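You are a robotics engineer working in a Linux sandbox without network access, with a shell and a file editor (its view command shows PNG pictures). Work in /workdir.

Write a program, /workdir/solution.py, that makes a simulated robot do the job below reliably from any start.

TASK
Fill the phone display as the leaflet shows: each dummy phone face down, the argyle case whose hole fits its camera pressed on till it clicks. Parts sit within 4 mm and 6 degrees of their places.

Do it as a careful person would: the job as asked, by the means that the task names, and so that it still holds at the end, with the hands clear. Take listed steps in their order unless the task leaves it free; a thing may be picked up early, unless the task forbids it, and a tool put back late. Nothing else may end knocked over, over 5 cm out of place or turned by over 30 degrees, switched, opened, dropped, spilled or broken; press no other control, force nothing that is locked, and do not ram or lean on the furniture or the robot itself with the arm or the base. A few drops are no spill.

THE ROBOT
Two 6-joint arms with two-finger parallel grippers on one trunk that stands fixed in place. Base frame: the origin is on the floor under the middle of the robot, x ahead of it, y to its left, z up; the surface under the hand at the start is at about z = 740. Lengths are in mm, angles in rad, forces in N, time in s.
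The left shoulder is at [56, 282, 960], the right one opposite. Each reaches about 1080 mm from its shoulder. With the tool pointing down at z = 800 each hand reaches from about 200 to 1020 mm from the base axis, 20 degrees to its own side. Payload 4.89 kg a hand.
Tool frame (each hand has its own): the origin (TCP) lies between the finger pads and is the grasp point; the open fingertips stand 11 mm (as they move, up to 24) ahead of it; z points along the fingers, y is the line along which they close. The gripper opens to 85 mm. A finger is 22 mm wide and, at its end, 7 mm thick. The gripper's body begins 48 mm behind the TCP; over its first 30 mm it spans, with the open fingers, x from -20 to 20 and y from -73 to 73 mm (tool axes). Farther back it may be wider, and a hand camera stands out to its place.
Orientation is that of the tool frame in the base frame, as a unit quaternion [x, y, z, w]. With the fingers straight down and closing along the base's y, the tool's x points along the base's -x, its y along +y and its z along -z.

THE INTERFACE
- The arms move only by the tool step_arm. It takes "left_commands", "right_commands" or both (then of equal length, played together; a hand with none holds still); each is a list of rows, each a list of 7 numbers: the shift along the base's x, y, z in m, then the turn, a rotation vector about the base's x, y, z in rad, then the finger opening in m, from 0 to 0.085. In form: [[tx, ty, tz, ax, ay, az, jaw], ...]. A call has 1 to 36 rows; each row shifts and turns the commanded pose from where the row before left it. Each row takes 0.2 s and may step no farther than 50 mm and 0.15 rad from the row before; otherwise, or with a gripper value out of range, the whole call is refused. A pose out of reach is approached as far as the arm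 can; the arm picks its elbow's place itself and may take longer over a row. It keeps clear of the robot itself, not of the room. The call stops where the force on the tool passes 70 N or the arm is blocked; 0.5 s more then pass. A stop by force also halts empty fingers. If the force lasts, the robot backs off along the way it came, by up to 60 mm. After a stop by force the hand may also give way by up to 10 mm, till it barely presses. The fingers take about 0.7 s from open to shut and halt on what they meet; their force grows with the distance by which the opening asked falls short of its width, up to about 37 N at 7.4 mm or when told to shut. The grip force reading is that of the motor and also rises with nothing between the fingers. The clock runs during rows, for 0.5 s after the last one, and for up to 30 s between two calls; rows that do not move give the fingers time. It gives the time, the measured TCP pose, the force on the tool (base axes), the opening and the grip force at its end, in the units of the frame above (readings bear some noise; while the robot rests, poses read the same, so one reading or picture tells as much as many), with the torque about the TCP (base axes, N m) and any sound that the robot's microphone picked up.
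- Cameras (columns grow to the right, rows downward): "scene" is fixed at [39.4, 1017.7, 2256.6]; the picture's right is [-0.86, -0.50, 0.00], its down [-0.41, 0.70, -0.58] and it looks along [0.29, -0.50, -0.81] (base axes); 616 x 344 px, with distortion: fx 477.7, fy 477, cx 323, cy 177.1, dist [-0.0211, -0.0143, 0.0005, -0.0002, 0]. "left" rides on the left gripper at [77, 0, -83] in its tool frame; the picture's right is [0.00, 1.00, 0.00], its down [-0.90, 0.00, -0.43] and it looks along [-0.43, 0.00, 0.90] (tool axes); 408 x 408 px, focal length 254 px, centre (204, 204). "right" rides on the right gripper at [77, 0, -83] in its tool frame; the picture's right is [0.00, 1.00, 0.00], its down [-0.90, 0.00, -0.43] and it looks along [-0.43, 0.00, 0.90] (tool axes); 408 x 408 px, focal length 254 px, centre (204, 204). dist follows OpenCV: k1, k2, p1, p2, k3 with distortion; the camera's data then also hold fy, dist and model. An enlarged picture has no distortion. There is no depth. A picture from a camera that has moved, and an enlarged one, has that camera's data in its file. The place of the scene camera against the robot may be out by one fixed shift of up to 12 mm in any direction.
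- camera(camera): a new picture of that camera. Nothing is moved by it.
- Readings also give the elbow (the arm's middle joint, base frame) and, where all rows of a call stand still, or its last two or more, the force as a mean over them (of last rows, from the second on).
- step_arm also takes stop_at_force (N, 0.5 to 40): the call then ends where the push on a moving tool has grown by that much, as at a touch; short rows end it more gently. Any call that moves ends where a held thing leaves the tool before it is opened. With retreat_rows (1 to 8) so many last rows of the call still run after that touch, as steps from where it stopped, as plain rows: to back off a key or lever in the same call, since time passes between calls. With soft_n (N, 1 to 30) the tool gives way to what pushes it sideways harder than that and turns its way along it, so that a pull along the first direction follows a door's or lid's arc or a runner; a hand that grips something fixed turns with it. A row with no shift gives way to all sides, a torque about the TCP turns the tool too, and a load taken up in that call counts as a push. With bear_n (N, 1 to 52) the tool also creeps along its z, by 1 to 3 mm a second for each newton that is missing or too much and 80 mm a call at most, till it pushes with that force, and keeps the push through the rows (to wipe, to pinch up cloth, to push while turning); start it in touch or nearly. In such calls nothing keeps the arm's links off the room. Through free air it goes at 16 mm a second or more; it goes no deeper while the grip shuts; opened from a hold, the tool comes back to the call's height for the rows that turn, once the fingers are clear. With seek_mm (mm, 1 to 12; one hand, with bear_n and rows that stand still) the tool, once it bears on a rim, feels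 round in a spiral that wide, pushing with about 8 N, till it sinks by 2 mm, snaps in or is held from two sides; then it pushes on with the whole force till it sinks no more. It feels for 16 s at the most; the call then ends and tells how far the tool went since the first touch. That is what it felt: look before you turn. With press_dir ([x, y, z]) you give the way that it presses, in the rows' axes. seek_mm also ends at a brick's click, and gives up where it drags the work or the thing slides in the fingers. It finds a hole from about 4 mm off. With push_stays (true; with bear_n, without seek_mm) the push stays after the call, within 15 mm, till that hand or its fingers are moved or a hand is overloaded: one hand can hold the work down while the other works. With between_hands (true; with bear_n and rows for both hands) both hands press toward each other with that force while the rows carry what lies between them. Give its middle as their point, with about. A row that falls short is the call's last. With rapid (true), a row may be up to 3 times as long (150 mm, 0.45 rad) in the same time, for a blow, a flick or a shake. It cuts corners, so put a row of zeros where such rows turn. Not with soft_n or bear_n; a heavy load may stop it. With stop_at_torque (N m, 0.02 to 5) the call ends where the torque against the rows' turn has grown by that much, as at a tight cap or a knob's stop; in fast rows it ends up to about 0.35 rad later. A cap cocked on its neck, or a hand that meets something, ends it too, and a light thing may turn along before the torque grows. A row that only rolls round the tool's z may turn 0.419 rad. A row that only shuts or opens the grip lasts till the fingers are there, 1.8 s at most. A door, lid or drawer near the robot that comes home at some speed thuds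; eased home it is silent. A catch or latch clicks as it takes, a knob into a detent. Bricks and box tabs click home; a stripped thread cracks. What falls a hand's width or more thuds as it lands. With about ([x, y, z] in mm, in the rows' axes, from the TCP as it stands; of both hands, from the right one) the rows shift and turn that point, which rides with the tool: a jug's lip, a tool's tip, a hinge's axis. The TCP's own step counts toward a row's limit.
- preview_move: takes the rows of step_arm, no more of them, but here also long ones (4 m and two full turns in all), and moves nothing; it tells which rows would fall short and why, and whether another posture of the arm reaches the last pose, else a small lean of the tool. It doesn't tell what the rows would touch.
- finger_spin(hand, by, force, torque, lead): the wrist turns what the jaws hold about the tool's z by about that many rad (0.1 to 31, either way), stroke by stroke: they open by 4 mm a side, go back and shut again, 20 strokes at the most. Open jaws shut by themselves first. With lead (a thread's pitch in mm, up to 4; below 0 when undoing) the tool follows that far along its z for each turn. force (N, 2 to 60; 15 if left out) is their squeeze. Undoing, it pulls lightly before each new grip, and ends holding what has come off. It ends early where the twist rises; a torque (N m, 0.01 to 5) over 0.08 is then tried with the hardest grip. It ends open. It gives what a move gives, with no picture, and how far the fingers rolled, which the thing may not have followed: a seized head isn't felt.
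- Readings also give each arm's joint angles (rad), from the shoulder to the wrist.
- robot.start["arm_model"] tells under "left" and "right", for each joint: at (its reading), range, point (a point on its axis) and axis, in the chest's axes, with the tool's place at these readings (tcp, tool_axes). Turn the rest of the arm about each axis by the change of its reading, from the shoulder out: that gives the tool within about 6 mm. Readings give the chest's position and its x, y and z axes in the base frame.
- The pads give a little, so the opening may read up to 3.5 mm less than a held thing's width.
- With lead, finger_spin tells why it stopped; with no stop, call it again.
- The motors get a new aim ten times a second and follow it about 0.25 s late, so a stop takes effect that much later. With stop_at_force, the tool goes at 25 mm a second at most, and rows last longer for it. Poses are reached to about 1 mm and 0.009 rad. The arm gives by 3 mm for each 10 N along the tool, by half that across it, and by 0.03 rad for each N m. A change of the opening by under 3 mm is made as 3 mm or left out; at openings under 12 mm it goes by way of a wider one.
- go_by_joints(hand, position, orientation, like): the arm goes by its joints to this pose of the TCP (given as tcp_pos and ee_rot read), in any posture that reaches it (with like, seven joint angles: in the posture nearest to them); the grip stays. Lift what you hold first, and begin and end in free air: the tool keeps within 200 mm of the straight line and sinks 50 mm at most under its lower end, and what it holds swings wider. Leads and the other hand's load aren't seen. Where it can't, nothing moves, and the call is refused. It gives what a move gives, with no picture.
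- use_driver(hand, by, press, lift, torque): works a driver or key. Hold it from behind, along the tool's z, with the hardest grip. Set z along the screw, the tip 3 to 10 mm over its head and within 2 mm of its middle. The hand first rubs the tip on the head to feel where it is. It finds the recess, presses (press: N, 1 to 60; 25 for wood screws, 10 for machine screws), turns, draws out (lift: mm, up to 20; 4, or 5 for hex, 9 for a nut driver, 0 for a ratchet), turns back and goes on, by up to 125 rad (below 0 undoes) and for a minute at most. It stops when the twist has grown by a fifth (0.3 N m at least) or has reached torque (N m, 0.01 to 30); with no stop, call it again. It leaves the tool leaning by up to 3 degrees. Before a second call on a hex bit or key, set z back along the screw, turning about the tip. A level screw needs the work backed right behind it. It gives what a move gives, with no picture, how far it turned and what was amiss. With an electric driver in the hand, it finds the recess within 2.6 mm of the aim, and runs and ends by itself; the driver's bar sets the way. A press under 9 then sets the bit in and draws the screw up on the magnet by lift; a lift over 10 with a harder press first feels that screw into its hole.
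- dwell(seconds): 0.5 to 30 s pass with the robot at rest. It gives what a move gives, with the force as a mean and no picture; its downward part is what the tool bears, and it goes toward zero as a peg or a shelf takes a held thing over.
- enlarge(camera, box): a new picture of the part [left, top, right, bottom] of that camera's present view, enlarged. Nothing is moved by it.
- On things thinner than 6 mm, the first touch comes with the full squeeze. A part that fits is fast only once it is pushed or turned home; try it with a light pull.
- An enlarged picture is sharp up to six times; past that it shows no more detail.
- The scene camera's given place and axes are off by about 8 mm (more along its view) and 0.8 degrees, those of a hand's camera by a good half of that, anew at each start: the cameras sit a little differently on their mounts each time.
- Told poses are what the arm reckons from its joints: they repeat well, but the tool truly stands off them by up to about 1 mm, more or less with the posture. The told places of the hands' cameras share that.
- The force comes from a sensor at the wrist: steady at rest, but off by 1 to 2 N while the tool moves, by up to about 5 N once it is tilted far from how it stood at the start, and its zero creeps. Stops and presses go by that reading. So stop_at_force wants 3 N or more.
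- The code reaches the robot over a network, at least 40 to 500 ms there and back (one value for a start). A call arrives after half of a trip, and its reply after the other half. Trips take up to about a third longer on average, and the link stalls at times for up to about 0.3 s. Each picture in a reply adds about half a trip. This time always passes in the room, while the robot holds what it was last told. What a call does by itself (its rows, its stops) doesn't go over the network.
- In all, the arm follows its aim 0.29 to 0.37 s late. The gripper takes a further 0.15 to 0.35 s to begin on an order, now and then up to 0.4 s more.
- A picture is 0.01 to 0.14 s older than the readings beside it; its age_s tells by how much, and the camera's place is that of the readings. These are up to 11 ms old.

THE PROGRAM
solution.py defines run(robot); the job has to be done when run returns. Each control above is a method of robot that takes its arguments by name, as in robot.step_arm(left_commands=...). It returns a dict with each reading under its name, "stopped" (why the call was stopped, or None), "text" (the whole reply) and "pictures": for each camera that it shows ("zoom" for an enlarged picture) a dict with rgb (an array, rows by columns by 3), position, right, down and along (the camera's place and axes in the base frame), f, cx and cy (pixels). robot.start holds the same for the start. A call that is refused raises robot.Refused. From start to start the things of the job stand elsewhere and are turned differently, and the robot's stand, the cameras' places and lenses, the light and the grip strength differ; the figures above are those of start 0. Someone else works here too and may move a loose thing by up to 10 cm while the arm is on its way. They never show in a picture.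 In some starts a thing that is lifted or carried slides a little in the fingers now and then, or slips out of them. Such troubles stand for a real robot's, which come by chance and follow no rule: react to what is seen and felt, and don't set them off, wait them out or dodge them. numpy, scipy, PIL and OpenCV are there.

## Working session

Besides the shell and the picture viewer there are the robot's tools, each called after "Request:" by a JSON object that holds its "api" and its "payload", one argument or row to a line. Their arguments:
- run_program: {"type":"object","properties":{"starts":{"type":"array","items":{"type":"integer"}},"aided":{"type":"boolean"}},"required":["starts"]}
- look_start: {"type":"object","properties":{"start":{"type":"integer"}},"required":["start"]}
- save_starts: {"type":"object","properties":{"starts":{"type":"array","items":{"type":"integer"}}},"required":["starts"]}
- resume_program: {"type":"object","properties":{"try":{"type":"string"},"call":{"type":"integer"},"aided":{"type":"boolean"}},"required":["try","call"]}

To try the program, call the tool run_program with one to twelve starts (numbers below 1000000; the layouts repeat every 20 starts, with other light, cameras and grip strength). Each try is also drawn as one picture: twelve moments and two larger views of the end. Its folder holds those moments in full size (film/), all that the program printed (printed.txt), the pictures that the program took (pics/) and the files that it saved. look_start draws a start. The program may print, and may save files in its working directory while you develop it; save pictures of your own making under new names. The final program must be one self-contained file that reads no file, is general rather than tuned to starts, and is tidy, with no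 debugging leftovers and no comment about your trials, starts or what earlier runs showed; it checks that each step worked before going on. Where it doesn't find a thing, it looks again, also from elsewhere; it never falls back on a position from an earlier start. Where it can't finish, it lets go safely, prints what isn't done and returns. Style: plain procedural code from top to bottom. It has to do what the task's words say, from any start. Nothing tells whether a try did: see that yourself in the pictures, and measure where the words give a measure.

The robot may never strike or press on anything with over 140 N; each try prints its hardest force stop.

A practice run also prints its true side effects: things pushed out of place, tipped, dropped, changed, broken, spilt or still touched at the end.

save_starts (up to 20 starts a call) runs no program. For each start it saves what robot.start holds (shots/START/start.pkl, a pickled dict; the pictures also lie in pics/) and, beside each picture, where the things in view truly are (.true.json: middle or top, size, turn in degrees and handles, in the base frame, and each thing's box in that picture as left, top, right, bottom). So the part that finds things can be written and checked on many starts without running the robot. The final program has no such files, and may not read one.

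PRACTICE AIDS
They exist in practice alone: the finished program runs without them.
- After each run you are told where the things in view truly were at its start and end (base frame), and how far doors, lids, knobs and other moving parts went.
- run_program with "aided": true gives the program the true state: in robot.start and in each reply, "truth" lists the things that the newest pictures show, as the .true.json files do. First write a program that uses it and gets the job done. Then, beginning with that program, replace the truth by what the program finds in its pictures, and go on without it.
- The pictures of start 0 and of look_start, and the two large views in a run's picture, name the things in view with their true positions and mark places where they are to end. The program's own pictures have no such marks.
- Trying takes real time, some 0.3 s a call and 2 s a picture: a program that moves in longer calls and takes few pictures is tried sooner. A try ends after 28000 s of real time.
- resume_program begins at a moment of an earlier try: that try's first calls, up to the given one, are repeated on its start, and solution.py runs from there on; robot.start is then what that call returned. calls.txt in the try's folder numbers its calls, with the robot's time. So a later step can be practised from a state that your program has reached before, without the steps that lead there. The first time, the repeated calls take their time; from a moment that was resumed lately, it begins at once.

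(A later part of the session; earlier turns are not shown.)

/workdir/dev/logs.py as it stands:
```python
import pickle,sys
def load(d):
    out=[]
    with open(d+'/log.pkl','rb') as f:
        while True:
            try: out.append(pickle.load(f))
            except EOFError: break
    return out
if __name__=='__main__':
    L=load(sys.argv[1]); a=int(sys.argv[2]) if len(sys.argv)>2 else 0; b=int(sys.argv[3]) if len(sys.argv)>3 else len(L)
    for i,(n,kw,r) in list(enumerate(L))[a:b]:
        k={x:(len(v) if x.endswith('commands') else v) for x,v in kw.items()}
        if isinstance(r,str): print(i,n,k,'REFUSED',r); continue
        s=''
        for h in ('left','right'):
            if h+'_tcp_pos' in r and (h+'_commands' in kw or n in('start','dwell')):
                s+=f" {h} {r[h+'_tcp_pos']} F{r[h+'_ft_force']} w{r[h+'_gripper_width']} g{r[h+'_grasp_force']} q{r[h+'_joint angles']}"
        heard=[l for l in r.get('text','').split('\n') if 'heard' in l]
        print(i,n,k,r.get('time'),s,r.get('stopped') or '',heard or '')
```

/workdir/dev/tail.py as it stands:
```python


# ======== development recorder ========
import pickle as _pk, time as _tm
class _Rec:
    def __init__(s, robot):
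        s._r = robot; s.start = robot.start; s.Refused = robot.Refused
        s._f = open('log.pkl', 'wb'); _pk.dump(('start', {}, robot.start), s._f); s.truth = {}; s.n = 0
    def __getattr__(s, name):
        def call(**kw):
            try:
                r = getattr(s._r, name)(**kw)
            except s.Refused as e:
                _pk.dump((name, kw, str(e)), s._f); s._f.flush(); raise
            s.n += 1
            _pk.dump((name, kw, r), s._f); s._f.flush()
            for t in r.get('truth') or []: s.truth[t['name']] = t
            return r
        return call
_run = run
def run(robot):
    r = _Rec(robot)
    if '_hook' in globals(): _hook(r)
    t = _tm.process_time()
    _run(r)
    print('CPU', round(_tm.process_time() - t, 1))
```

Request:
{"api": "run_program", "payload": {
  "starts": [13,19],
  "aided": true
}}

```text
start 13: the program ran to its end; ended at 842 s after 457 calls; force stops 0; side effects: none; picture: runs/019_start13/film.png
truly, at the start (base frame, mm): white dummy phone middle [303.0, 297.0, 755.0], turned -87.0 degrees; gold dummy phone middle [332.0, 610.0, 754.0], turned -3.0 degrees; black dummy phone middle [303.0, 211.0, 755.0], turned -92.0 degrees; green dummy phone middle [303.0, 469.0, 755.0], turned -93.0 degrees; red dummy phone middle [328.0, 373.0, 755.0], turned -88.0 degrees; small grey argyle case middle [303.0, -53.0, 754.0], turned -87.0 degrees; small blue argyle case middle [242.0, -284.0, 752.0], turned -87.0 degrees; small pink argyle case middle [303.0, 119.0, 754.0], turned -92.0 degrees; small purple argyle case middle [303.0, -139.0, 754.0], turned -91.0 degrees; small clear argyle case middle [303.0, 33.0, 754.0], turned -88.0 degrees; leaflet middle [690.0, 165.0, 873.0], turned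 -90.0 degrees; blue polishing cloth middle [659.0, 674.0, 758.0], its own corners [[599.0, 747.0, 749.0], [637.0, 665.0, 741.0], [646.0, 619.0, 744.0], [712.0, 754.0, 741.0]], 26% lying open; phone display middle [473.0, 165.0, 755.0], turned -90.0 degrees; phone work mat middle [395.0, 165.0, 744.0], turned -90.0 degrees
truly, at the end (base frame, mm): black dummy phone middle [480.0, 165.0, 764.0], turned -90.0 degrees; green dummy phone middle [480.0, 80.0, 764.0], turned -90.0 degrees; red dummy phone middle [480.0, -5.0, 764.0], turned -90.0 degrees; small grey argyle case middle [480.0, 335.0, 764.0], turned -90.0 degrees; small blue argyle case middle [480.0, 250.0, 764.0], turned -90.0 degrees; small pink argyle case middle [480.0, 165.0, 764.0], turned -90.0 degrees; small purple argyle case middle [480.0, 80.0, 764.0], turned -90.0 degrees; small clear argyle case middle [480.0, -5.0, 764.0], turned -90.0 degrees
l(-0.3 -0.2 0.7 -0.0 -0.0 -0.2) 0.60 0.72 0.53 1.21
#403 touch   purple case  (480.3 78.8 795.5) h-0.3 s0.2 rel(0.0 0.0 0.8 -0.1 -0.1 0.3) 
#404 pressed purple case  (480.9 79.2 793.6) h-0.3 s0.5 rel(-0.6 0.4 2.7 -0.1 -0.5 0.3) True
#408 pocket  red phone    (480.2 -6.1 757.3) h-0.0 s0.1 err(1.2 -1.1 0.3) dh-0.0 T0 rel(-0.4 -0.3 -1.0 -0.0 0.1 0.0) 0.79 0.84 0.30 3.36
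#416 inspect clear case   (303.2 32.1 748.4) h2.0 s0.0 err(0.2 -0.9 0.9) dh-0.0 T0 rel(-0.3 -0.1 -0.9 1.6 -2.5 0.7) 0.55 0.52 0.46 0.66
#420 confirm clear case   (304.5 31.9 747.6) h2.0 s0.2 err(1.5 -1.1 0.1) dh0.0 T0 rel(1.3 -0.2 -0.8 0.0 -0.1 0.0) 0.47 0.59 0.09 0.21
#420 way     clear case   (480.3 -6.0 758.3) h-0.0 s0.0 rel(-0.0 0.0 21.7 0.0 180.0 0.0) 5.42 right [26. 26.] True
#426 grip    clear case   (303.5 31.7 797.4) h1.9 s0.3 err(0.5 -0.3 -0.1) dh-0.1 T0 rel(0.5 -0.3 0.1 -0.1 -0.2 -0.2) 0.51 0.51 0.77 [0.93 0.77 0.72 0.86]
#428 grip    clear case   (479.7 -5.9 798.7) h-0.5 s0.5 err(0.6 -0.9 0.2) dh-0.5 T0 rel(-0.0 -0.2 0.4 -0.1 -0.1 -0.6) 0.51 0.51 0.65 [0.53 0.86 1.07 0.89]
#428 display display      (473.3 164.0 758.5) h0.0 s0.0 err(0.3 -1.0 1.2) dh0.0 T0 
#430 grip    clear case   (480.5 -6.7 778.3) h0.1 s0.8 err(0.5 -0.7 0.8) dh-0.9 T1 rel(0.2 -0.1 -0.1 0.0 0.5 0.0) 0.56 0.56 0.66 [0.54 0.88 1.08 0.89]
#430 display display      (473.7 164.1 758.1) h0.0 s0.0 err(0.7 -0.9 0.8) dh0.0 T0 
#432 laid    clear case   (480.2 -6.2 765.9) h-0.0 s0.1 rel(-0.3 -0.1 7.8 0.1 0.1 -0.0) True
#437 pocket  clear case   (479.5 -6.7 759.7) h0.6 s0.0 err(0.5 -0.7 1.2) dh0.6 T0 rel(-1.0 -0.6 1.3 -0.0 0.0 0.6) 0.87 0.95 0.16 0.69
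#442 touch   clear case   (480.7 -5.4 795.6) h0.1 s0.2 rel(-0.1 0.7 0.9 -0.0 -0.2 -0.1) 
#443 pressed clear case   (481.3 -5.1 793.5) h0.1 s0.5 rel(-0.7 1.0 3.0 -0.0 -0.5 -0.1) True
#447 pocket  grey case    (481.3 334.0 757.7) h0.3 s0.0 err(1.3 -1.0 0.2) dh0.3 T0 rel(0.5 -0.2 -0.9 -0.0 0.0 0.2) 0.55 0.66 0.17 0.27
#449 pocket  blue case    (480.7 248.5 757.8) h0.1 s0.0 err(0.7 -1.5 0.3) dh0.1 T0 rel(0.2 -0.4 -0.7 0.0 -0.0 0.1) 0.70 0.83 0.56 3.70
#451 pocket  pink case    (480.7 163.8 758.1) h-0.2 s0.0 err(0.7 -1.2 0.6) dh-0.2 T0 rel(0.1 0.0 -0.2 -0.0 0.0 -0.2) 0.66 0.76 0.48 1.67
#453 pocket  purple case  (480.9 78.9 758.2) h-0.2 s0.0 err(0.9 -1.1 0.7) dh-0.2 T0 rel(0.3 0.1 -0.2 -0.0 0.0 -0.2) 0.61 0.74 0.53 1.19
#455 pocket  clear case   (480.9 -5.9 758.0) h0.2 s0.0 err(0.9 -0.9 0.5) dh0.2 T0 rel(0.3 0.0 -0.3 0.0 -0.0 0.2) 0.84 0.94 0.29 0.73
The display is filled.
CPU 72.9

start 19: the program ran to its end; ended at 664 s after 416 calls; force stops 0; side effects: none; picture: runs/019_start19/film.png
truly, at the start (base frame, mm): white dummy phone middle [603.0, 247.0, 755.0], turned -87.0 degrees; gold dummy phone middle [594.0, 619.0, 747.0], turned -54.0 degrees; black dummy phone middle [603.0, 161.0, 755.0], turned -92.0 degrees; green dummy phone middle [603.0, 419.0, 755.0], turned -93.0 degrees; red dummy phone middle [603.0, 333.0, 755.0], turned -89.0 degrees; small grey argyle case middle [603.0, -103.0, 754.0], turned -87.0 degrees; small blue argyle case middle [569.0, -316.0, 754.0], turned -6.0 degrees; small pink argyle case middle [603.0, 69.0, 754.0], turned -92.0 degrees; small purple argyle case middle [692.0, -254.0, 754.0], turned -66.0 degrees; small clear argyle case middle [603.0, -17.0, 754.0], turned -88.0 degrees; phone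 work mat middle [695.0, 115.0, 744.0], turned -90.0 degrees; phone display middle [773.0, 115.0, 755.0], turned -90.0 degrees
truly, at the end (base frame, mm): black dummy phone middle [780.0, 114.0, 764.0], turned -90.0 degrees; green dummy phone middle [780.0, 30.0, 764.0], turned -90.0 degrees; red dummy phone middle [781.0, -55.0, 764.0], turned -90.0 degrees; small grey argyle case middle [781.0, 285.0, 764.0], turned -89.0 degrees; small blue argyle case middle [780.0, 200.0, 764.0], turned -90.0 degrees; small pink argyle case middle [780.0, 114.0, 764.0], turned -90.0 degrees; small purple argyle case middle [780.0, 30.0, 764.0], turned -90.0 degrees; small clear argyle case middle [781.0, -55.0, 764.0], turned -90.0 degrees
4) 0.67 0.72 0.22 1.01
#356 touch   purple case  (779.2 28.8 795.4) h-0.3 s0.1 rel(-0.4 0.1 0.9 -0.1 0.0 0.2) 
#357 pressed purple case  (780.1 29.6 793.1) h-0.3 s0.5 rel(-1.3 0.9 3.2 -0.0 -0.5 0.2) True
#361 pocket  red phone    (779.0 -56.2 757.3) h-0.4 s0.1 err(-1.0 -1.2 0.3) dh-0.4 T0 rel(0.1 0.1 -1.3 0.0 0.1 -0.2) 0.80 0.82 0.14 3.29
#369 inspect clear case   (601.9 -18.1 748.1) h1.7 s0.0 err(-1.1 -1.1 0.6) dh-0.3 T0 rel(-0.2 -0.0 -0.1 2.4 -1.8 0.4) 0.49 0.50 0.50 0.59
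#373 confirm clear case   (602.7 -18.4 748.3) h1.1 s0.0 err(-0.3 -1.4 0.8) dh-0.9 T0 rel(0.9 -0.3 0.2 0.0 -0.1 -0.6) 0.44 0.57 0.05 0.18
#373 way     clear case   (779.0 -56.3 758.5) h-0.4 s0.0 rel(-0.0 0.0 21.7 0.0 180.0 0.0) 0.00 right [26. 26.] True
#380 grip    clear case   (602.5 -18.6 798.1) h1.6 s0.3 err(-0.5 -0.6 0.6) dh-0.4 T0 rel(0.5 -0.4 0.1 -0.1 -0.0 -0.3) 0.48 0.48 0.71 [1.03 0.68 0.65 0.8 ]
#382 grip    clear case   (778.2 -56.7 798.3) h-0.9 s0.3 err(-0.8 -0.6 0.8) dh-0.9 T0 rel(-0.4 -0.0 -0.0 -0.0 -0.0 -0.3) 0.45 0.45 0.58 [0.46 0.74 0.98 0.85]
#382 display display      (772.3 113.7 758.4) h-0.2 s0.0 err(-0.7 -1.3 1.1) dh-0.2 T0 
#384 grip    clear case   (779.4 -55.8 778.7) h-0.4 s0.5 err(-1.5 -0.8 0.2) dh-0.4 T1 rel(0.2 0.2 -0.0 0.0 0.5 -0.0) 0.53 0.53 0.60 [0.48 0.73 1.1  0.84]
#384 display display      (772.4 113.9 758.3) h-0.1 s0.0 err(-0.6 -1.1 1.0) dh-0.1 T0 
#388 laid    clear case   (779.2 -55.4 765.6) h-0.4 s0.1 rel(0.2 0.7 7.3 0.1 0.0 -0.1) True
#393 pocket  clear case   (778.9 -55.9 759.0) h0.7 s0.0 err(-1.1 -0.9 0.5) dh0.7 T0 rel(-0.0 0.3 0.8 0.0 -0.0 0.9) 0.85 0.94 0.15 0.53
#398 touch   clear case   (778.6 -56.4 795.4) h-0.1 s0.5 rel(0.3 -0.2 1.0 -0.5 -0.1 -0.1) 
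#399 pressed clear case   (779.5 -56.5 793.4) h-0.1 s0.5 rel(-0.6 -0.3 3.0 -0.2 -0.5 -0.1) True
#405 pocket  grey case    (780.5 285.0 756.3) h0.8 s0.0 err(-0.5 -0.0 -1.2) dh-0.2 T0 rel(0.9 0.2 -0.5 -0.0 -0.0 0.4) 0.64 0.73 0.13 0.37
#407 pocket  blue case    (780.1 199.8 755.8) h0.1 s0.0 err(0.1 -0.2 -1.7) dh0.1 T0 rel(0.5 -0.1 -0.9 -0.0 -0.0 -0.2) 0.68 0.84 0.61 3.51
#409 pocket  pink case    (780.1 114.1 756.3) h0.3 s0.0 err(0.1 0.1 -1.2) dh0.3 T0 rel(0.5 -0.7 -0.4 -0.0 0.0 -0.1) 0.68 0.76 0.40 1.64
#411 pocket  purple case  (780.0 30.7 756.4) h0.1 s0.0 err(-0.0 0.7 -1.1) dh0.1 T0 rel(0.3 0.5 -0.4 -0.0 0.0 -0.3) 0.63 0.73 0.47 1.20
#414 pocket  clear case   (780.4 -54.7 756.3) h1.2 s0.0 err(-0.6 0.3 -1.2) dh1.2 T0 rel(0.4 0.6 -0.6 0.0 0.0 0.8) 0.90 0.96 0.08 0.70
The display is filled.
CPU 70.5
```

```bash
cd /workdir && python3 dev/summ.py runs/018_* runs/019_*
```

```text
runs/018_start12 inspect[1.  0.6 1.6 0.8] grip[2.3 1.  1.4 0.9] pocket[1.  0.8 1.2 1. ] F4@416 [(93, 'stopped in row 15 (left hand): the held '), (144, 'stopped in row 9 (left hand): the held t'), (275, 'stopped in row 3 (right hand): the held '), (356, 'stopped in row 3 (right hand): the held '), (397, 'stopped in row 3 (right hand): the held '), (437, 'stopped in row 3 (right hand): the held ')] snaps 5 []
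   gold phone: the left arm was stopped: stopped in row 15 (left hand): the held thing left the tool; the commanded pose is now the measured one
   black phone: the left arm was stopped: stopped in row 9 (left hand): the held thing left the tool; the commanded pose is now the measured one
   slip? #260 grip    grey case    (532.3 185.0 772.4) h1.4 s0.4 err(2.3 0.9 0.9) dh0.4 T0 rel(1.8 0.1 -6.3 0.3 -0.4 0.0) 0.37 0.69 0.76 [0.78 0.8  0.75 0.78]
   slip? #340 grip    pink case    (532.0 13.6 792.1) h0.6 s0.3 err(0.0 0.6 0.6) dh0.6 T0 rel(1.3 -1.0 -5.1 0.2 -0.2 -0.1) 0.39 0.70 0.76 [0.74 0.79 0.79 0.78]
   The display is filled.
   CPU 74.3
runs/018_start17 inspect[1.  0.8 0.7 0.2] grip[1.5 1.3 1.2 1. ] pocket[1.6 1.2 1.8 0.6] F3@254 [(338, 'stopped in row 3 (left hand): the held t'), (380, 'stopped in row 3 (left hand): the held t'), (420, 'stopped in row 3 (right hand): the held ')] snaps 5 []
   #250 way     blue case    (704.9 174.7 749.1) h0.2 s0.0 rel(-0.0 0.0 21.7 0.0 180.0 0.0) 33.17 right [26. 26.] False
   The display is filled.
   CPU 72.7
runs/019_start13 inspect[0.8 0.9 1.6 0.5] grip[1.9 1.4 1.4 0.9] pocket[1.5 1.5 1.4 0.8] F3@138 [(59, 'stopped in row 7 (left hand): the held t'), (271, 'stopped in row 3 (left hand): the held t'), (365, 'stopped in row 2 (left hand): the held t'), (405, 'stopped in row 3 (right hand): the held '), (444, 'stopped in row 3 (right hand): the held ')] snaps 5 []
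   white phone: the left arm was stopped: stopped in row 7 (left hand): the held thing left the tool; the commanded pose is now the measured one
   red phone: the fingers did not close on its sides
   slip? #220 grip    red phone    (480.6 -5.3 795.2) h-0.1 s3.8 err(1.1 -0.3 -0.8) dh-0.1 T4 rel(0.8 0.3 -2.6 -0.2 -4.0 -0.0) 0.65 0.70 0.84 [0.85 0.84 0.83 0.86]
   The display is filled.
   CPU 72.9
runs/019_start19 inspect[1.2 1.1 1.2 0.4] grip[1.5 1.6 2.  0.9] pocket[1.1 1.2 1.9 1.2] F2@385 [(234, 'stopped in row 3 (left hand): the held t'), (275, 'stopped in row 2 (left hand): the held t'), (358, 'stopped in row 3 (right hand): the held '), (400, 'stopped in row 3 (right hand): the held ')] snaps 5 []
   The display is filled.
   CPU 70.5
```

```bash
cd /workdir; ls; cat build.sh; wc -l src/*.py dev/*.py; cat src/1_head.py src/2_motion.py
```

```text
__pycache__
build.sh
dev
pics
runs
shots
solution.py
src
start0
#!/bin/bash
cd /workdir
cat src/[0-9]_*.py > dev/core.py
if [ "$1" = final ]; then cp dev/core.py solution.py; else cat dev/core.py dev/hook.py dev/tail.py > solution.py; fi
python3 -m py_compile solution.py
   127 src/1_head.py
   169 src/2_motion.py
   109 src/3_views.py
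   172 src/4_display.py
   297 src/5_parts.py
    81 src/6_plans.py
   184 src/7_handling.py
   124 src/9_main.py
    57 dev/ba.py
    50 dev/common.py
  1263 dev/core.py
     9 dev/ed.py
    24 dev/hook.py
    20 dev/kin.py
    19 dev/logs.py
    13 dev/mont.py
    61 dev/offline.py
    24 dev/summ.py
    26 dev/tail.py
  2829 total
"""Fill the argyle case display: seat five dummy phones, then click a case onto each.

Poses are 4 x 4 matrices in the base frame, lengths in mm, angles in degrees.
A part's frame lies in the middle of its underside, x toward its camera end.
The display's frame lies in the middle of its plate, x away from the argyle band.
"""
import itertools

import cv2
import numpy as np
from scipy.optimize import least_squares
from scipy.spatial.transform import Rotation

# The leaflet: phones in their pockets from left to right, then their cases in the same order.
PHONES = ["white phone", "gold phone", "black phone", "green phone", "red phone"]
CASES = ["grey case", "blue case", "pink case", "purple case", "clear case"]
# Each pair's camera: middle, and half the straight length, along and across the part.
MARKS = [(43, 0, 0, 0), (43, 14, 0, 0), (31, 0, 0, 7.5), (32, -14, 7.5, 0), (43, -14, 0, 0)]
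# Colours as tones (see below), relative to the mat.
TONES = {
    "white phone": (0.37, 0.16, -0.17), "gold phone": (-0.04, 0.39, -0.89), "black phone": (-0.7, 0.15, -0.1),
    "green phone": (-0.33, -0.57, -0.21), "red phone": (-0.45, 1.42, -0.83), "grey case": (-0.73, 0.16, -0.07),
    "blue case": (-1.21, -0.23, 1.49), "pink case": (-0.1, 1.11, -0.29), "purple case": (-0.37, 0.4, 0.44),
    "clear case": (-0.03, 0.08, -0.08)}
# The clear case takes on some of the colour of wood or of the red phone under it.
CLEAR_TINTS = [(0.0, 0.22, -0.3), (-0.05, 0.51, -0.33)]
TONE_AXES = np.float32([[1 / 3, 1.5, -0.75], [1 / 3, -1.5, -0.75], [1 / 3, 0, 1.5]])
MAT_COLOUR = (100, 112, 122)
# Half length, half width, corner radius, and the side's profile as (inset, height).
PHONE_SHAPE = (55.0, 27.0, 8.0, [(1.6, 0.3), (0.6, 2.0), (0.0, 5.0), (0.15, 9.5), (0.9, 12.0)])
CASE_SHAPE = (57.0, 29.0, 10.0, [(0.2, 0.3), (0.0, 2.0), (0.1, 11.0), (0.9, 12.8)])
CLEAR_PANEL = (3.6, 12.3)

TABLE_Z = 740.0
MAT_THICKNESS, PLATE_THICKNESS = 8.0, 9.0
PLATE_HALF = (75.5, 220.0)
POCKET_X, POCKET_PITCH = 7.0, 85.0
MAT_X, MAT_HALF = -78.0, (165.0, 440.0)

HANDS = ("left", "right")
SIDE = {"left": 1, "right": -1}
CAMERA_IN_TOOL = np.array([77.0, 0.0, -83.0])
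CAMERA_LEAN = 25.5
OPEN = 85.0
LOOK_HEIGHT = 110.0
CARRY_Z = TABLE_Z + 58.0

# How far a fit may shift and turn a part along its own axes.
FLAT = (5, 5, 0.7, 0.3, 0.3, 5)
LYING = (5, 5, 4, 4, 4, 5)
UNMOVED = (1.5, 1, 0.5, 0.5, 0.5, 1)
SLIPPED = (6, 1, 3, 1, 5, 1)
# How far from the model its edges are looked for, round by round.
WIDE, NARROW = (4.0, 2.5, 1.5, 1.0), (1.5, 1.0, 1.0)
LIKE_ENOUGH = 0.32


class Trouble(Exception):
    """A step did not work out."""


# ---------------------------------------------------------------- geometry

def shift(x=0.0, y=0.0, z=0.0):
    pose = np.eye(4)
    pose[:3, 3] = x, y, z
    return pose


def turn(axis, degrees):
    pose = np.eye(4)
    pose[:3, :3] = Rotation.from_euler(axis, degrees, degrees=True).as_matrix()
    return pose


def nudge(step):
    """The pose for a shift (mm) and a rotation vector (degrees), given as six numbers."""
    pose = shift(*step[:3])
    pose[:3, :3] = Rotation.from_rotvec(np.radians(step[3:])).as_matrix()
    return pose


def inverse(pose):
    return np.linalg.inv(pose)


def apply(pose, points):
    return np.asarray(points, float) @ pose[:3, :3].T + pose[:3, 3]


def heading(pose):
    """The turn about the vertical, read from the y axis; it serves parts and tools alike."""
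    return np.degrees(np.arctan2(-pose[0, 1], pose[1, 1]))


def slope(pose):
    return np.degrees(np.arccos(min(1.0, abs(pose[2, 2]))))


def wrap(degrees):
    return (degrees + 180.0) % 360.0 - 180.0


def level(x, y, z, yaw):
    return shift(x, y, z) @ turn("z", yaw)


def distance(a, b):
    return float(np.linalg.norm(a[:3, 3] - b[:3, 3]))


def outside(pose, half, points):
    """How far the points lie outside a rectangle of this half size, seen along its z; negative within."""
    beyond = abs(apply(inverse(pose), points)[..., :2]) - half
    return np.linalg.norm(np.maximum(beyond, 0), axis=-1) + np.minimum(beyond.max(-1), 0)


def close(a, b, millimetres, degrees):
    return distance(a, b) < millimetres and abs(wrap(heading(a) - heading(b))) < degrees


def raised(pose, height):
    return shift(z=height) @ pose


DOWN = turn("y", 180)


# ---------------------------------------------------------------- arms

def tool(job, hand):
    pose = shift(*job["reading"][hand + "_tcp_pos"])
    pose[:3, :3] = Rotation.from_quat(job["reading"][hand + "_ee_rot"]).as_matrix()
    return pose


def opening(job, hand):
    return float(job["reading"][hand + "_gripper_width"])


def fingertip(width):
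    """How far the fingertips stand ahead of the TCP at this opening."""
    return float(np.sqrt(57.0 ** 2 - (width / 2 - 5.5) ** 2) - 32.7)


def posture(job, hand, pose):
    """The arm's bearing, its span from shoulder to wrist, and the tool's roll against the wrist."""
    wrist = pose[:3, 3] - 242.0 * pose[:3, 2] - job["shoulder"][hand]
    radius = max(np.hypot(wrist[0], wrist[1]), 135.0)
    bearing = np.arctan2(wrist[1], wrist[0]) + SIDE[hand] * np.arcsin(134.0 / radius)
    across = np.array([-np.sin(bearing), np.cos(bearing), 0.0])
    outward = np.cross(pose[:3, 2], across)
    outward /= np.linalg.norm(outward)
    joint = wrist - 100.0 * outward
    span = np.linalg.norm(joint - across * (joint @ across))
    roll = np.arctan2(-outward @ pose[:3, 1], -outward @ pose[:3, 0])
    return np.degrees(bearing), span, np.degrees(roll)


def in_reach(job, hand, *poses):
    for pose in poses:
        _, span, roll = posture(job, hand, pose)
        if not 160.0 < span < 806.0 or abs(roll) > 169.0:
            return False
    return True


def path(job, hand, start, goal, stride):
    """Poses from start to goal, straight except round the shoulder, that keep the wrist off its stop."""
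    centre, t = job["shoulder"][hand], np.linspace(0, 1, 101)
    places = np.linspace(start[:3, 3], goal[:3, 3], len(t)) - centre
    radii = np.hypot(places[:, 0], places[:, 1])
    places[:, :2] *= np.maximum(1.0, min(radii[0], radii[-1], 360.0) / radii)[:, None]
    angles = np.degrees(np.arctan2(places[:, 1], places[:, 0]))
    ends, leans = [], []
    for pose in (start, goal):
        bearing, _, roll = posture(job, hand, pose)
        ends.append(bearing + roll + wrap(heading(pose) - bearing - roll))
        leans.append((turn("z", -ends[-1]) @ pose)[:3, :3])
    yaws = angles + np.interp(t, (0, 1), ends - angles[[0, -1]])
    lean = Rotation.from_matrix(leans[1] @ leans[0].T).as_rotvec(degrees=True)
    effort = np.cumsum(np.maximum(np.linalg.norm(np.diff(places, axis=0), axis=1) / stride,
                                  (abs(np.diff(yaws)) + np.linalg.norm(lean) * t[1]) / 8.0 + 1e-6))
    count = int(np.ceil(effort[-1]))
    paces = np.ones(count) if count < 3 else np.r_[0.35, 0.7, np.ones(count - 2), 0.7, 0.35]
    poses = [start]
    for part in np.interp(np.cumsum(paces) / paces.sum() * effort[-1], np.r_[0, effort], t):
        pose = level(*(centre + [np.interp(part, t, axis) for axis in places.T]), np.interp(part, t, yaws))
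        pose[:3, :3] = (pose @ nudge(np.r_[0, 0, 0, part * lean]))[:3, :3] @ leans[0]
        poses.append(pose)
    return poses


def rows_along(poses, jaw):
    rows = []
    for a, b in zip(poses, poses[1:]):
        spin = Rotation.from_matrix(b[:3, :3] @ a[:3, :3].T).as_rotvec()
        rows.append([float(v) for v in (*(b[:3, 3] - a[:3, 3]) / 1000, *spin, jaw / 1000)])
    return rows


def still(job, hand, count):
    return [[0.0] * 6 + [job["jaw"][hand] / 1000]] * count


def play(job, hand, rows, **options):
    """Run the rows; give the reason if they were stopped."""
    for first in range(0, len(rows), 36):
        job["reading"] = job["robot"].step_arm(**{hand + "_commands": rows[first:first + 36]}, **options)
        job["clicked"] |= "heard: snap" in job["reading"]["text"]
        if job["reading"]["stopped"]:
            return job["reading"]["stopped"]
    return None


def set_jaw(job, hand, width):
    job["jaw"][hand] = float(width)
    play(job, hand, still(job, hand, 2))


def glide(job, hand, goal, stride=45.0, **options):
    rows = rows_along(path(job, hand, tool(job, hand), goal, stride), job["jaw"][hand])
    return play(job, hand, rows + still(job, hand, 1), **options)


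def go(job, hand, goal, stride=45.0, within=2.0):
    """Move through free air, and correct until the tool is there."""
    for _ in range(3):
        stopped = glide(job, hand, goal, stride)
        if stopped:
            raise Trouble(f"the {hand} arm was stopped: {stopped}")
        if distance(tool(job, hand), goal) < within:
            return
    if distance(tool(job, hand), goal) > within + 3.0:
        raise Trouble(f"the {hand} arm fell short")


def touch(job, hand, goal, stride=2.5, force=3.5):
    """Go slowly toward the goal; tell whether the tool met something on the way."""
    return glide(job, hand, goal, stride, stop_at_force=force) is not None


def rise(job, hand, z):
    """Go straight up to this height, or as far toward it as the arm reaches."""
    for _ in range(4):
        here = tool(job, hand)
        lift = z - here[2, 3]
        while lift > 3.0 and posture(job, hand, shift(z=lift) @ here)[1] > 812.0:
            lift -= 5.0
        if lift <= 3.0:
            return
        glide(job, hand, shift(z=lift) @ here, 30.0)


def route_clear(job, hand, goals):
    """Ask the robot whether the arm can pass through these poses in turn."""
    poses = [tool(job, hand)]
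    for goal in goals:
        way = path(job, hand, poses[-1], goal, 45.0)
        poses += way[:0:-(len(way) // 9 + 1)][::-1]
    try:
        reply = job["robot"].preview_move(**{hand + "_commands": rows_along(poses, OPEN)})
    except job["robot"].Refused:
        return False
    return "fall short" not in reply["text"]


def park_pose(job, hand):
    return shift(400.0, 330.0 * SIDE[hand], TABLE_Z + 610.0) @ turn("y", -10) @ DOWN


def draw_back(job, hand):
    """Leave the start pose: over the leaflet, but out from under the wall shelf before going higher."""
    rise(job, hand, TABLE_Z + 320.0)
    here = tool(job, hand)
    go(job, hand, shift(x=park_pose(job, hand)[0, 3] - here[0, 3]) @ here, within=5.0)


def park(job, hand):
    if distance(tool(job, hand), park_pose(job, hand)) > 10.0:
        rise(job, hand, TABLE_Z + 110.0)
        go(job, hand, park_pose(job, hand), within=5.0)


def take_turn(job, hand):
    """Make room for this arm: the other one waits high above its own side."""
    park(job, HANDS[1 - HANDS.index(hand)])
    job["active"] = hand


def travel(job, hand, goal):
    """Bring the empty hand to a pose above the things on the table."""
    take_turn(job, hand)
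    rise(job, hand, min(goal[2, 3], TABLE_Z + 110.0))
    go(job, hand, goal)
```

```bash
cd /workdir; cat src/3_views.py src/4_display.py
```

```text
# ---------------------------------------------------------------- pictures

def tones(rgb):
    """Log brightness and two colour differences, which shadow and exposure hardly change."""
    return np.log(np.asarray(rgb, np.float32) + 20.0) @ TONE_AXES


def project(view, points):
    """Pixel coordinates (column, row) of points, with the pixels' middles at whole numbers."""
    local = apply(inverse(view["camera"]), points)
    return view["centre"] + view["f"] * local[..., :2] / np.maximum(local[..., 2:], 1.0)


def unproject(view, pixels, z):
    """Where the rays through these pixels meet the level plane at height z."""
    flat = (np.asarray(pixels, float) - view["centre"]) / view["f"]
    rays = np.concatenate([flat, np.ones_like(flat[..., :1])], -1) @ view["camera"][:3, :3].T
    eye = view["camera"][:3, 3]
    return eye + rays * (z - eye[2]) / np.minimum(rays[..., 2:], -0.05)


def sample(view, layer, points):
    """The picture's layer at these points (rows x columns x 3), and which of them are in view."""
    pixels = project(view, points).astype(np.float32)
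    values = cv2.remap(view[layer], pixels, None, cv2.INTER_LINEAR, borderMode=cv2.BORDER_REPLICATE)
    return values, cv2.remap(view["free"], pixels, None, cv2.INTER_NEAREST) > 0


def grid(pose, half_x, half_y, step):
    xs, ys = (np.arange(-round(half / step), round(half / step) + 1) * step for half in (half_x, half_y))
    return apply(pose, np.stack(np.broadcast_arrays(xs[:, None], ys[None, :], 0.0), -1))


def blot_out(view, points):
    """Mark the outline of a convex body as hiding whatever lies behind it."""
    hull = cv2.convexHull(np.clip(project(view, points), -5000, 5000).round().astype(np.int32))
    cv2.fillConvexPoly(view["free"], hull, 0)


def blot_out_gripper(view, width):
    tip, inner = fingertip(width), width / 2
    for side in (1, -1):
        pad = [(12, inner - 0.5, inner + 8, tip + 1), (12, inner - 0.5, inner + 12, tip - 38)]
        finger = [(14, inner + 5, inner + 15, tip - 18), (15, inner - 1, inner + 28, tip - 45)]
        links = [(20, inner - 2, inner + 30, tip - 42), (20, inner - 15, 66, -55)]
        for sections in (pad, finger, links):
            corners = [(sign * x, side * y, z) for x, near, far, z in sections
                       for y in (near, far) for sign in (1, -1)]
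            blot_out(view, apply(view["tool"], corners))
    body = list(itertools.product((-20, 20), (-45, 45), (-55, -75)))
    blot_out(view, apply(view["tool"], body))


def footprints(job, leave_out=None):
    """The top and half size of the display and of each part whose place is known."""
    parts = [(pose @ shift(z=13.0), shape(name)[:2]) for name, pose in job["parts"].items() if name != leave_out]
    return parts + [(job["display"], PLATE_HALF)]


def look(job, hand):
    picture = job["robot"].camera(camera=hand)["pictures"][hand]
    told = shift(*picture["position"])
    told[:3, :3] = Rotation.from_matrix(np.array([picture[k] for k in ("right", "down", "along")]).T).as_matrix()
    rgb = np.ascontiguousarray(picture["rgb"], np.float32)
    smooth = cv2.GaussianBlur(rgb, (0, 0), 0.6)
    view = {"told": told, "camera": told @ nudge(job["mount"][hand]), "tool": tool(job, hand),
            "f": float(picture["f"]), "centre": np.array([picture["cx"], picture["cy"]]) - 0.5,
            "rgb": rgb, "smooth": smooth, "tones": tones(smooth), "free": np.full(rgb.shape[:2], 255, np.uint8)}
    blot_out_gripper(view, opening(job, hand))
    if job["mat"] is not None:
        spots = grid(job["mat"], MAT_HALF[0] - 15, MAT_HALF[1] - 15, 6.0)
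        values, seen = sample(view, "tones", spots)
        for pose, half in footprints(job):
            seen &= outside(pose, half, spots) > 10.0
        if seen.sum() > 40:
            job["mat tone"][hand] = np.median(values[seen], 0)
    view["tones"] -= job["mat tone"][hand]
    return view


def viewpoint(job, hand, target, height, yaw=0.0, leans=(0, 10, 20, 30, 40)):
    """A pose in reach that shows the target clear of the fingers, from as nearly above as can be."""
    for lean in leans:
        pose = turn("z", yaw) @ turn("y", CAMERA_LEAN - 12 - lean) @ DOWN
        eye = target + apply(turn("z", yaw) @ turn("y", -lean), [0, 0, height])
        pose[:3, 3] = eye - pose[:3, :3] @ CAMERA_IN_TOOL
        if in_reach(job, hand, pose):
            return pose
    return None


def lookout(job, target, height, hands):
    """The first of these hands that can get a steep view of the target, with its pose; or None."""
    for leans, hand in itertools.product(((0, 10, 20), (-10, 30, 40, 50)), hands):
        pose = viewpoint(job, hand, target, height, 0.0, leans)
        if pose is not None:
            return hand, pose
    return None


def look_at(job, target, height, hand=None):
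    """Take a picture of the target: with this hand if it can, else with the nearer one."""
    hands = sorted(HANDS, key=lambda h: (h != hand, np.linalg.norm(target - job["shoulder"][h])))
    choice = lookout(job, target, height, hands)
    if choice is None:
        raise Trouble("no camera can get a view of it")
    travel(job, *choice)
    return look(job, choice[0])

# ---------------------------------------------------------------- the display

def pocket(index):
    return shift(POCKET_X, POCKET_PITCH * (2 - index))


def display_print(points):
    """The colours of the empty display and the mat round it, at points in the display's frame."""
    x, y = points[..., 0], points[..., 1]
    rgb = np.empty(x.shape + (3,), np.float32)
    rgb[:] = (205, 197, 192)
    band = x < -64.3
    diamond = abs(x + 69.9) / 5.6 + abs((y + 5) % 10 - 5) / 5.0 < 1
    rgb[band & ~diamond] = (115, 62, 108)
    rgb[band & diamond & ((y + 5) % 20 > 10)] = (190, 130, 45)
    dots = [(195, 190, 192), (190, 150, 75), (30, 28, 32), (60, 135, 85), (170, 40, 35)]
    for index, colour in enumerate(dots):
        radius = np.hypot(x - 1.3, y - pocket(index)[1, 3])
        rgb[radius < 10.2] = (80, 75, 75)
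        rgb[radius < 9.8] = colour
    rgb[(abs(x) > PLATE_HALF[0]) | (abs(y) > PLATE_HALF[1])] = MAT_COLOUR
    return rgb


def print_patch(x, y, half_x, half_y, step):
    fine = display_print(grid(shift(x, y), half_x, half_y, step / 4))
    return np.ascontiguousarray(cv2.GaussianBlur(fine, (0, 0), 3.0)[::4, ::4])


def spot_display(view, filled):
    """Match the display, but for its filled pockets, against a picture from afar; give the match and the pose."""
    step, z = 4.0, TABLE_Z + MAT_THICKNESS + PLATE_THICKNESS
    model = tones(print_patch(0, 0, 88, 240, step))
    spots = grid(np.eye(4), 88, 240, step)
    bare = np.ones(model.shape[:2], np.uint8)
    for index in filled:
        bare[outside(pocket(index), CASE_SHAPE[:2], spots) < 6.0] = 0
    model[bare == 0] = model[bare > 0].mean(0)
    best = (-1.0, None)
    for yaw in range(-44, 45, 2):
        area = level(650.0, view["tool"][1, 3] / 2, z, yaw)
        points = grid(area, 560, 720, step)
        image, seen = sample(view, "tones", points)
        image[~seen] = np.median(image[seen], 0)
        scores = cv2.matchTemplate(image, model, cv2.TM_CCOEFF_NORMED)
        _, score, _, (column, row) = cv2.minMaxLoc(np.nan_to_num(scores))
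        if score > best[0]:
            best = (score, level(*points[row + len(model) // 2, column + model.shape[1] // 2], yaw))
    return best


def peak(scores):
    """The highest score and its place (row, column) to a fraction of a cell, or None at the border."""
    _, score, _, (column, row) = cv2.minMaxLoc(np.nan_to_num(scores))
    if not (0 < row < scores.shape[0] - 1 and 0 < column < scores.shape[1] - 1):
        return 0.0, None
    lines = (scores[row - 1:row + 2, column], scores[row, column - 1:column + 2])
    return score, np.array([row, column]) + [0.5 * (a - c) / min(a - 2 * b + c, -1e-6) for a, b, c in lines]


def relief(rgb):
    """The slopes of brightness and of blue against yellow, which glare and shadow hardly change."""
    return np.concatenate(np.gradient(tones(rgb)[..., ::2], axis=(0, 1)), -1)


def match_print(view, display, slack):
    """Find the dots and pieces of the band near where they should be; give their places and pixels.

    The band repeats every 20 mm, so it takes part only in a narrow search.
    """
    step = 0.5
    patches = [(1.3, pocket(index)[1, 3], 13, 13) for index in range(5)]
    if slack < 10:
        patches += [(-67.0, y, 7, 10) for y in range(-195, 196, 15)]
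    places, pixels = [], []
    for x, y, half_x, half_y in patches:
        image, seen = sample(view, "smooth", grid(display @ shift(x, y), half_x + slack, half_y + slack, step))
        model = print_patch(x, y, half_x, half_y, step)
        score, cell = peak(cv2.matchTemplate(relief(image), relief(model), cv2.TM_CCOEFF_NORMED))
        if score < 0.5:
            continue
        row, column = cell.round().astype(int)
        if seen[row:row + model.shape[0], column:column + model.shape[1]].all():
            places.append([x, y, 0.0])
            pixels.append(project(view, apply(display, [*(cell * step - slack + [x, y]), 0.0])))
    return np.reshape(places, (-1, 3)), np.reshape(pixels, (-1, 2))


def calibrate(job, hand):
    """Learn how the hand's camera truly sits on its mount, and where the display is, from several views."""
    display = job["display"]
    target = apply(display, [-40.0, 100.0 * SIDE[hand], 0.0])
    views = []
    for yaw, height, leans in [(0, 260, (0, 10, 20)), (0, 190, (40, 30)), (75, 190, (10, 20, 30, 0)),
                               (-75, 190, (10, 20, 30, 0)), (0, 190, (-10, 0, 10, 20))]:
        for back in (0, 40, 80):
            pose = viewpoint(job, hand, target - [back, 0, 0], height, heading(display) + yaw, leans)
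            if pose is not None:
                travel(job, hand, pose)
                views.append(look(job, hand))
                break
    start = np.r_[job["mount"][hand], display[:3, 3], heading(display)]
    spread = np.r_[5, 5, 5, 0.7, 0.7, 0.7, 50, 50, 10, 10]
    best = start

    def misses(values):
        errors = [0.3 * (values - start) / spread]
        for view, (places, pixels) in zip(views, matches):
            view["camera"] = view["told"] @ nudge(values[:6])
            errors.append((project(view, apply(level(*values[6:]), places)) - pixels).ravel())
        return np.concatenate(errors)

    for slack in (30, 6, 3):
        matches = [match_print(view, level(*best[6:]), slack) for view in views]
        best = least_squares(misses, best, loss="cauchy", f_scale=max(0.4, slack / 10)).x
        errors = abs(misses(best)[len(best):])
    if sum(len(places) >= 5 for places, _ in matches) < 4 or np.median(errors) > 0.5:
        raise Trouble(f"the {hand} camera could not make out the display's print")
    job["mount"][hand], job["display"] = best[:6], level(*best[6:])


def track_display(job, view):
    """Measure the display anew by its print in this view; tell whether it was there."""
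    start = job["display"]
    spread = np.array([3, 3, 1.5, 2])
    step = np.zeros(4)

    def misses(values):
        errors = project(view, apply(start @ level(*values), places)) - pixels
        return np.r_[errors.ravel(), 0.3 * values / spread]

    for slack in (7, 2):
        places, pixels = match_print(view, start @ level(*step), slack)
        if len(places) < 4:
            return False
        step = least_squares(misses, step, loss="cauchy", f_scale=0.5).x
    if np.median(abs(misses(step))) > 0.6:
        return False
    job["display"] = start @ level(*step)
    return True


def find_display(job):
    """Spot the display from high up, trying other angles if need be."""
    for yaw, pitch in ((0, 0), (0, -15), (30, 0), (30, 10)):
        found = []
        for hand in HANDS:
            go(job, hand, park_pose(job, hand) @ turn("z", yaw * SIDE[hand]) @ turn("y", pitch), within=5.0)
            found.append(spot_display(look(job, hand), {place_of(name) for name in job["done"]}))
        score, display = max(found, key=lambda match: match[0])
        if score > 0.5:
            job["display"] = display
            return
    raise Trouble("the display was not found")



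def follow_display(job, view):
    if not track_display(job, view):
        job["display lost"] = True
        raise Trouble("the display is not where it was")


def find_display_again(job):
    """Spot the display anew after it was moved; what is seated in it has gone along."""
    for hand in HANDS:
        park(job, hand)
    find_display(job)
    follow_display(job, look_at(job, apply(job["display"], [-60.0, 0, 0]), 200.0))
    job["display lost"] = False
    job["parts"].update({name: job["display"] @ pocket(place_of(name)) for name in job["done"]})
```

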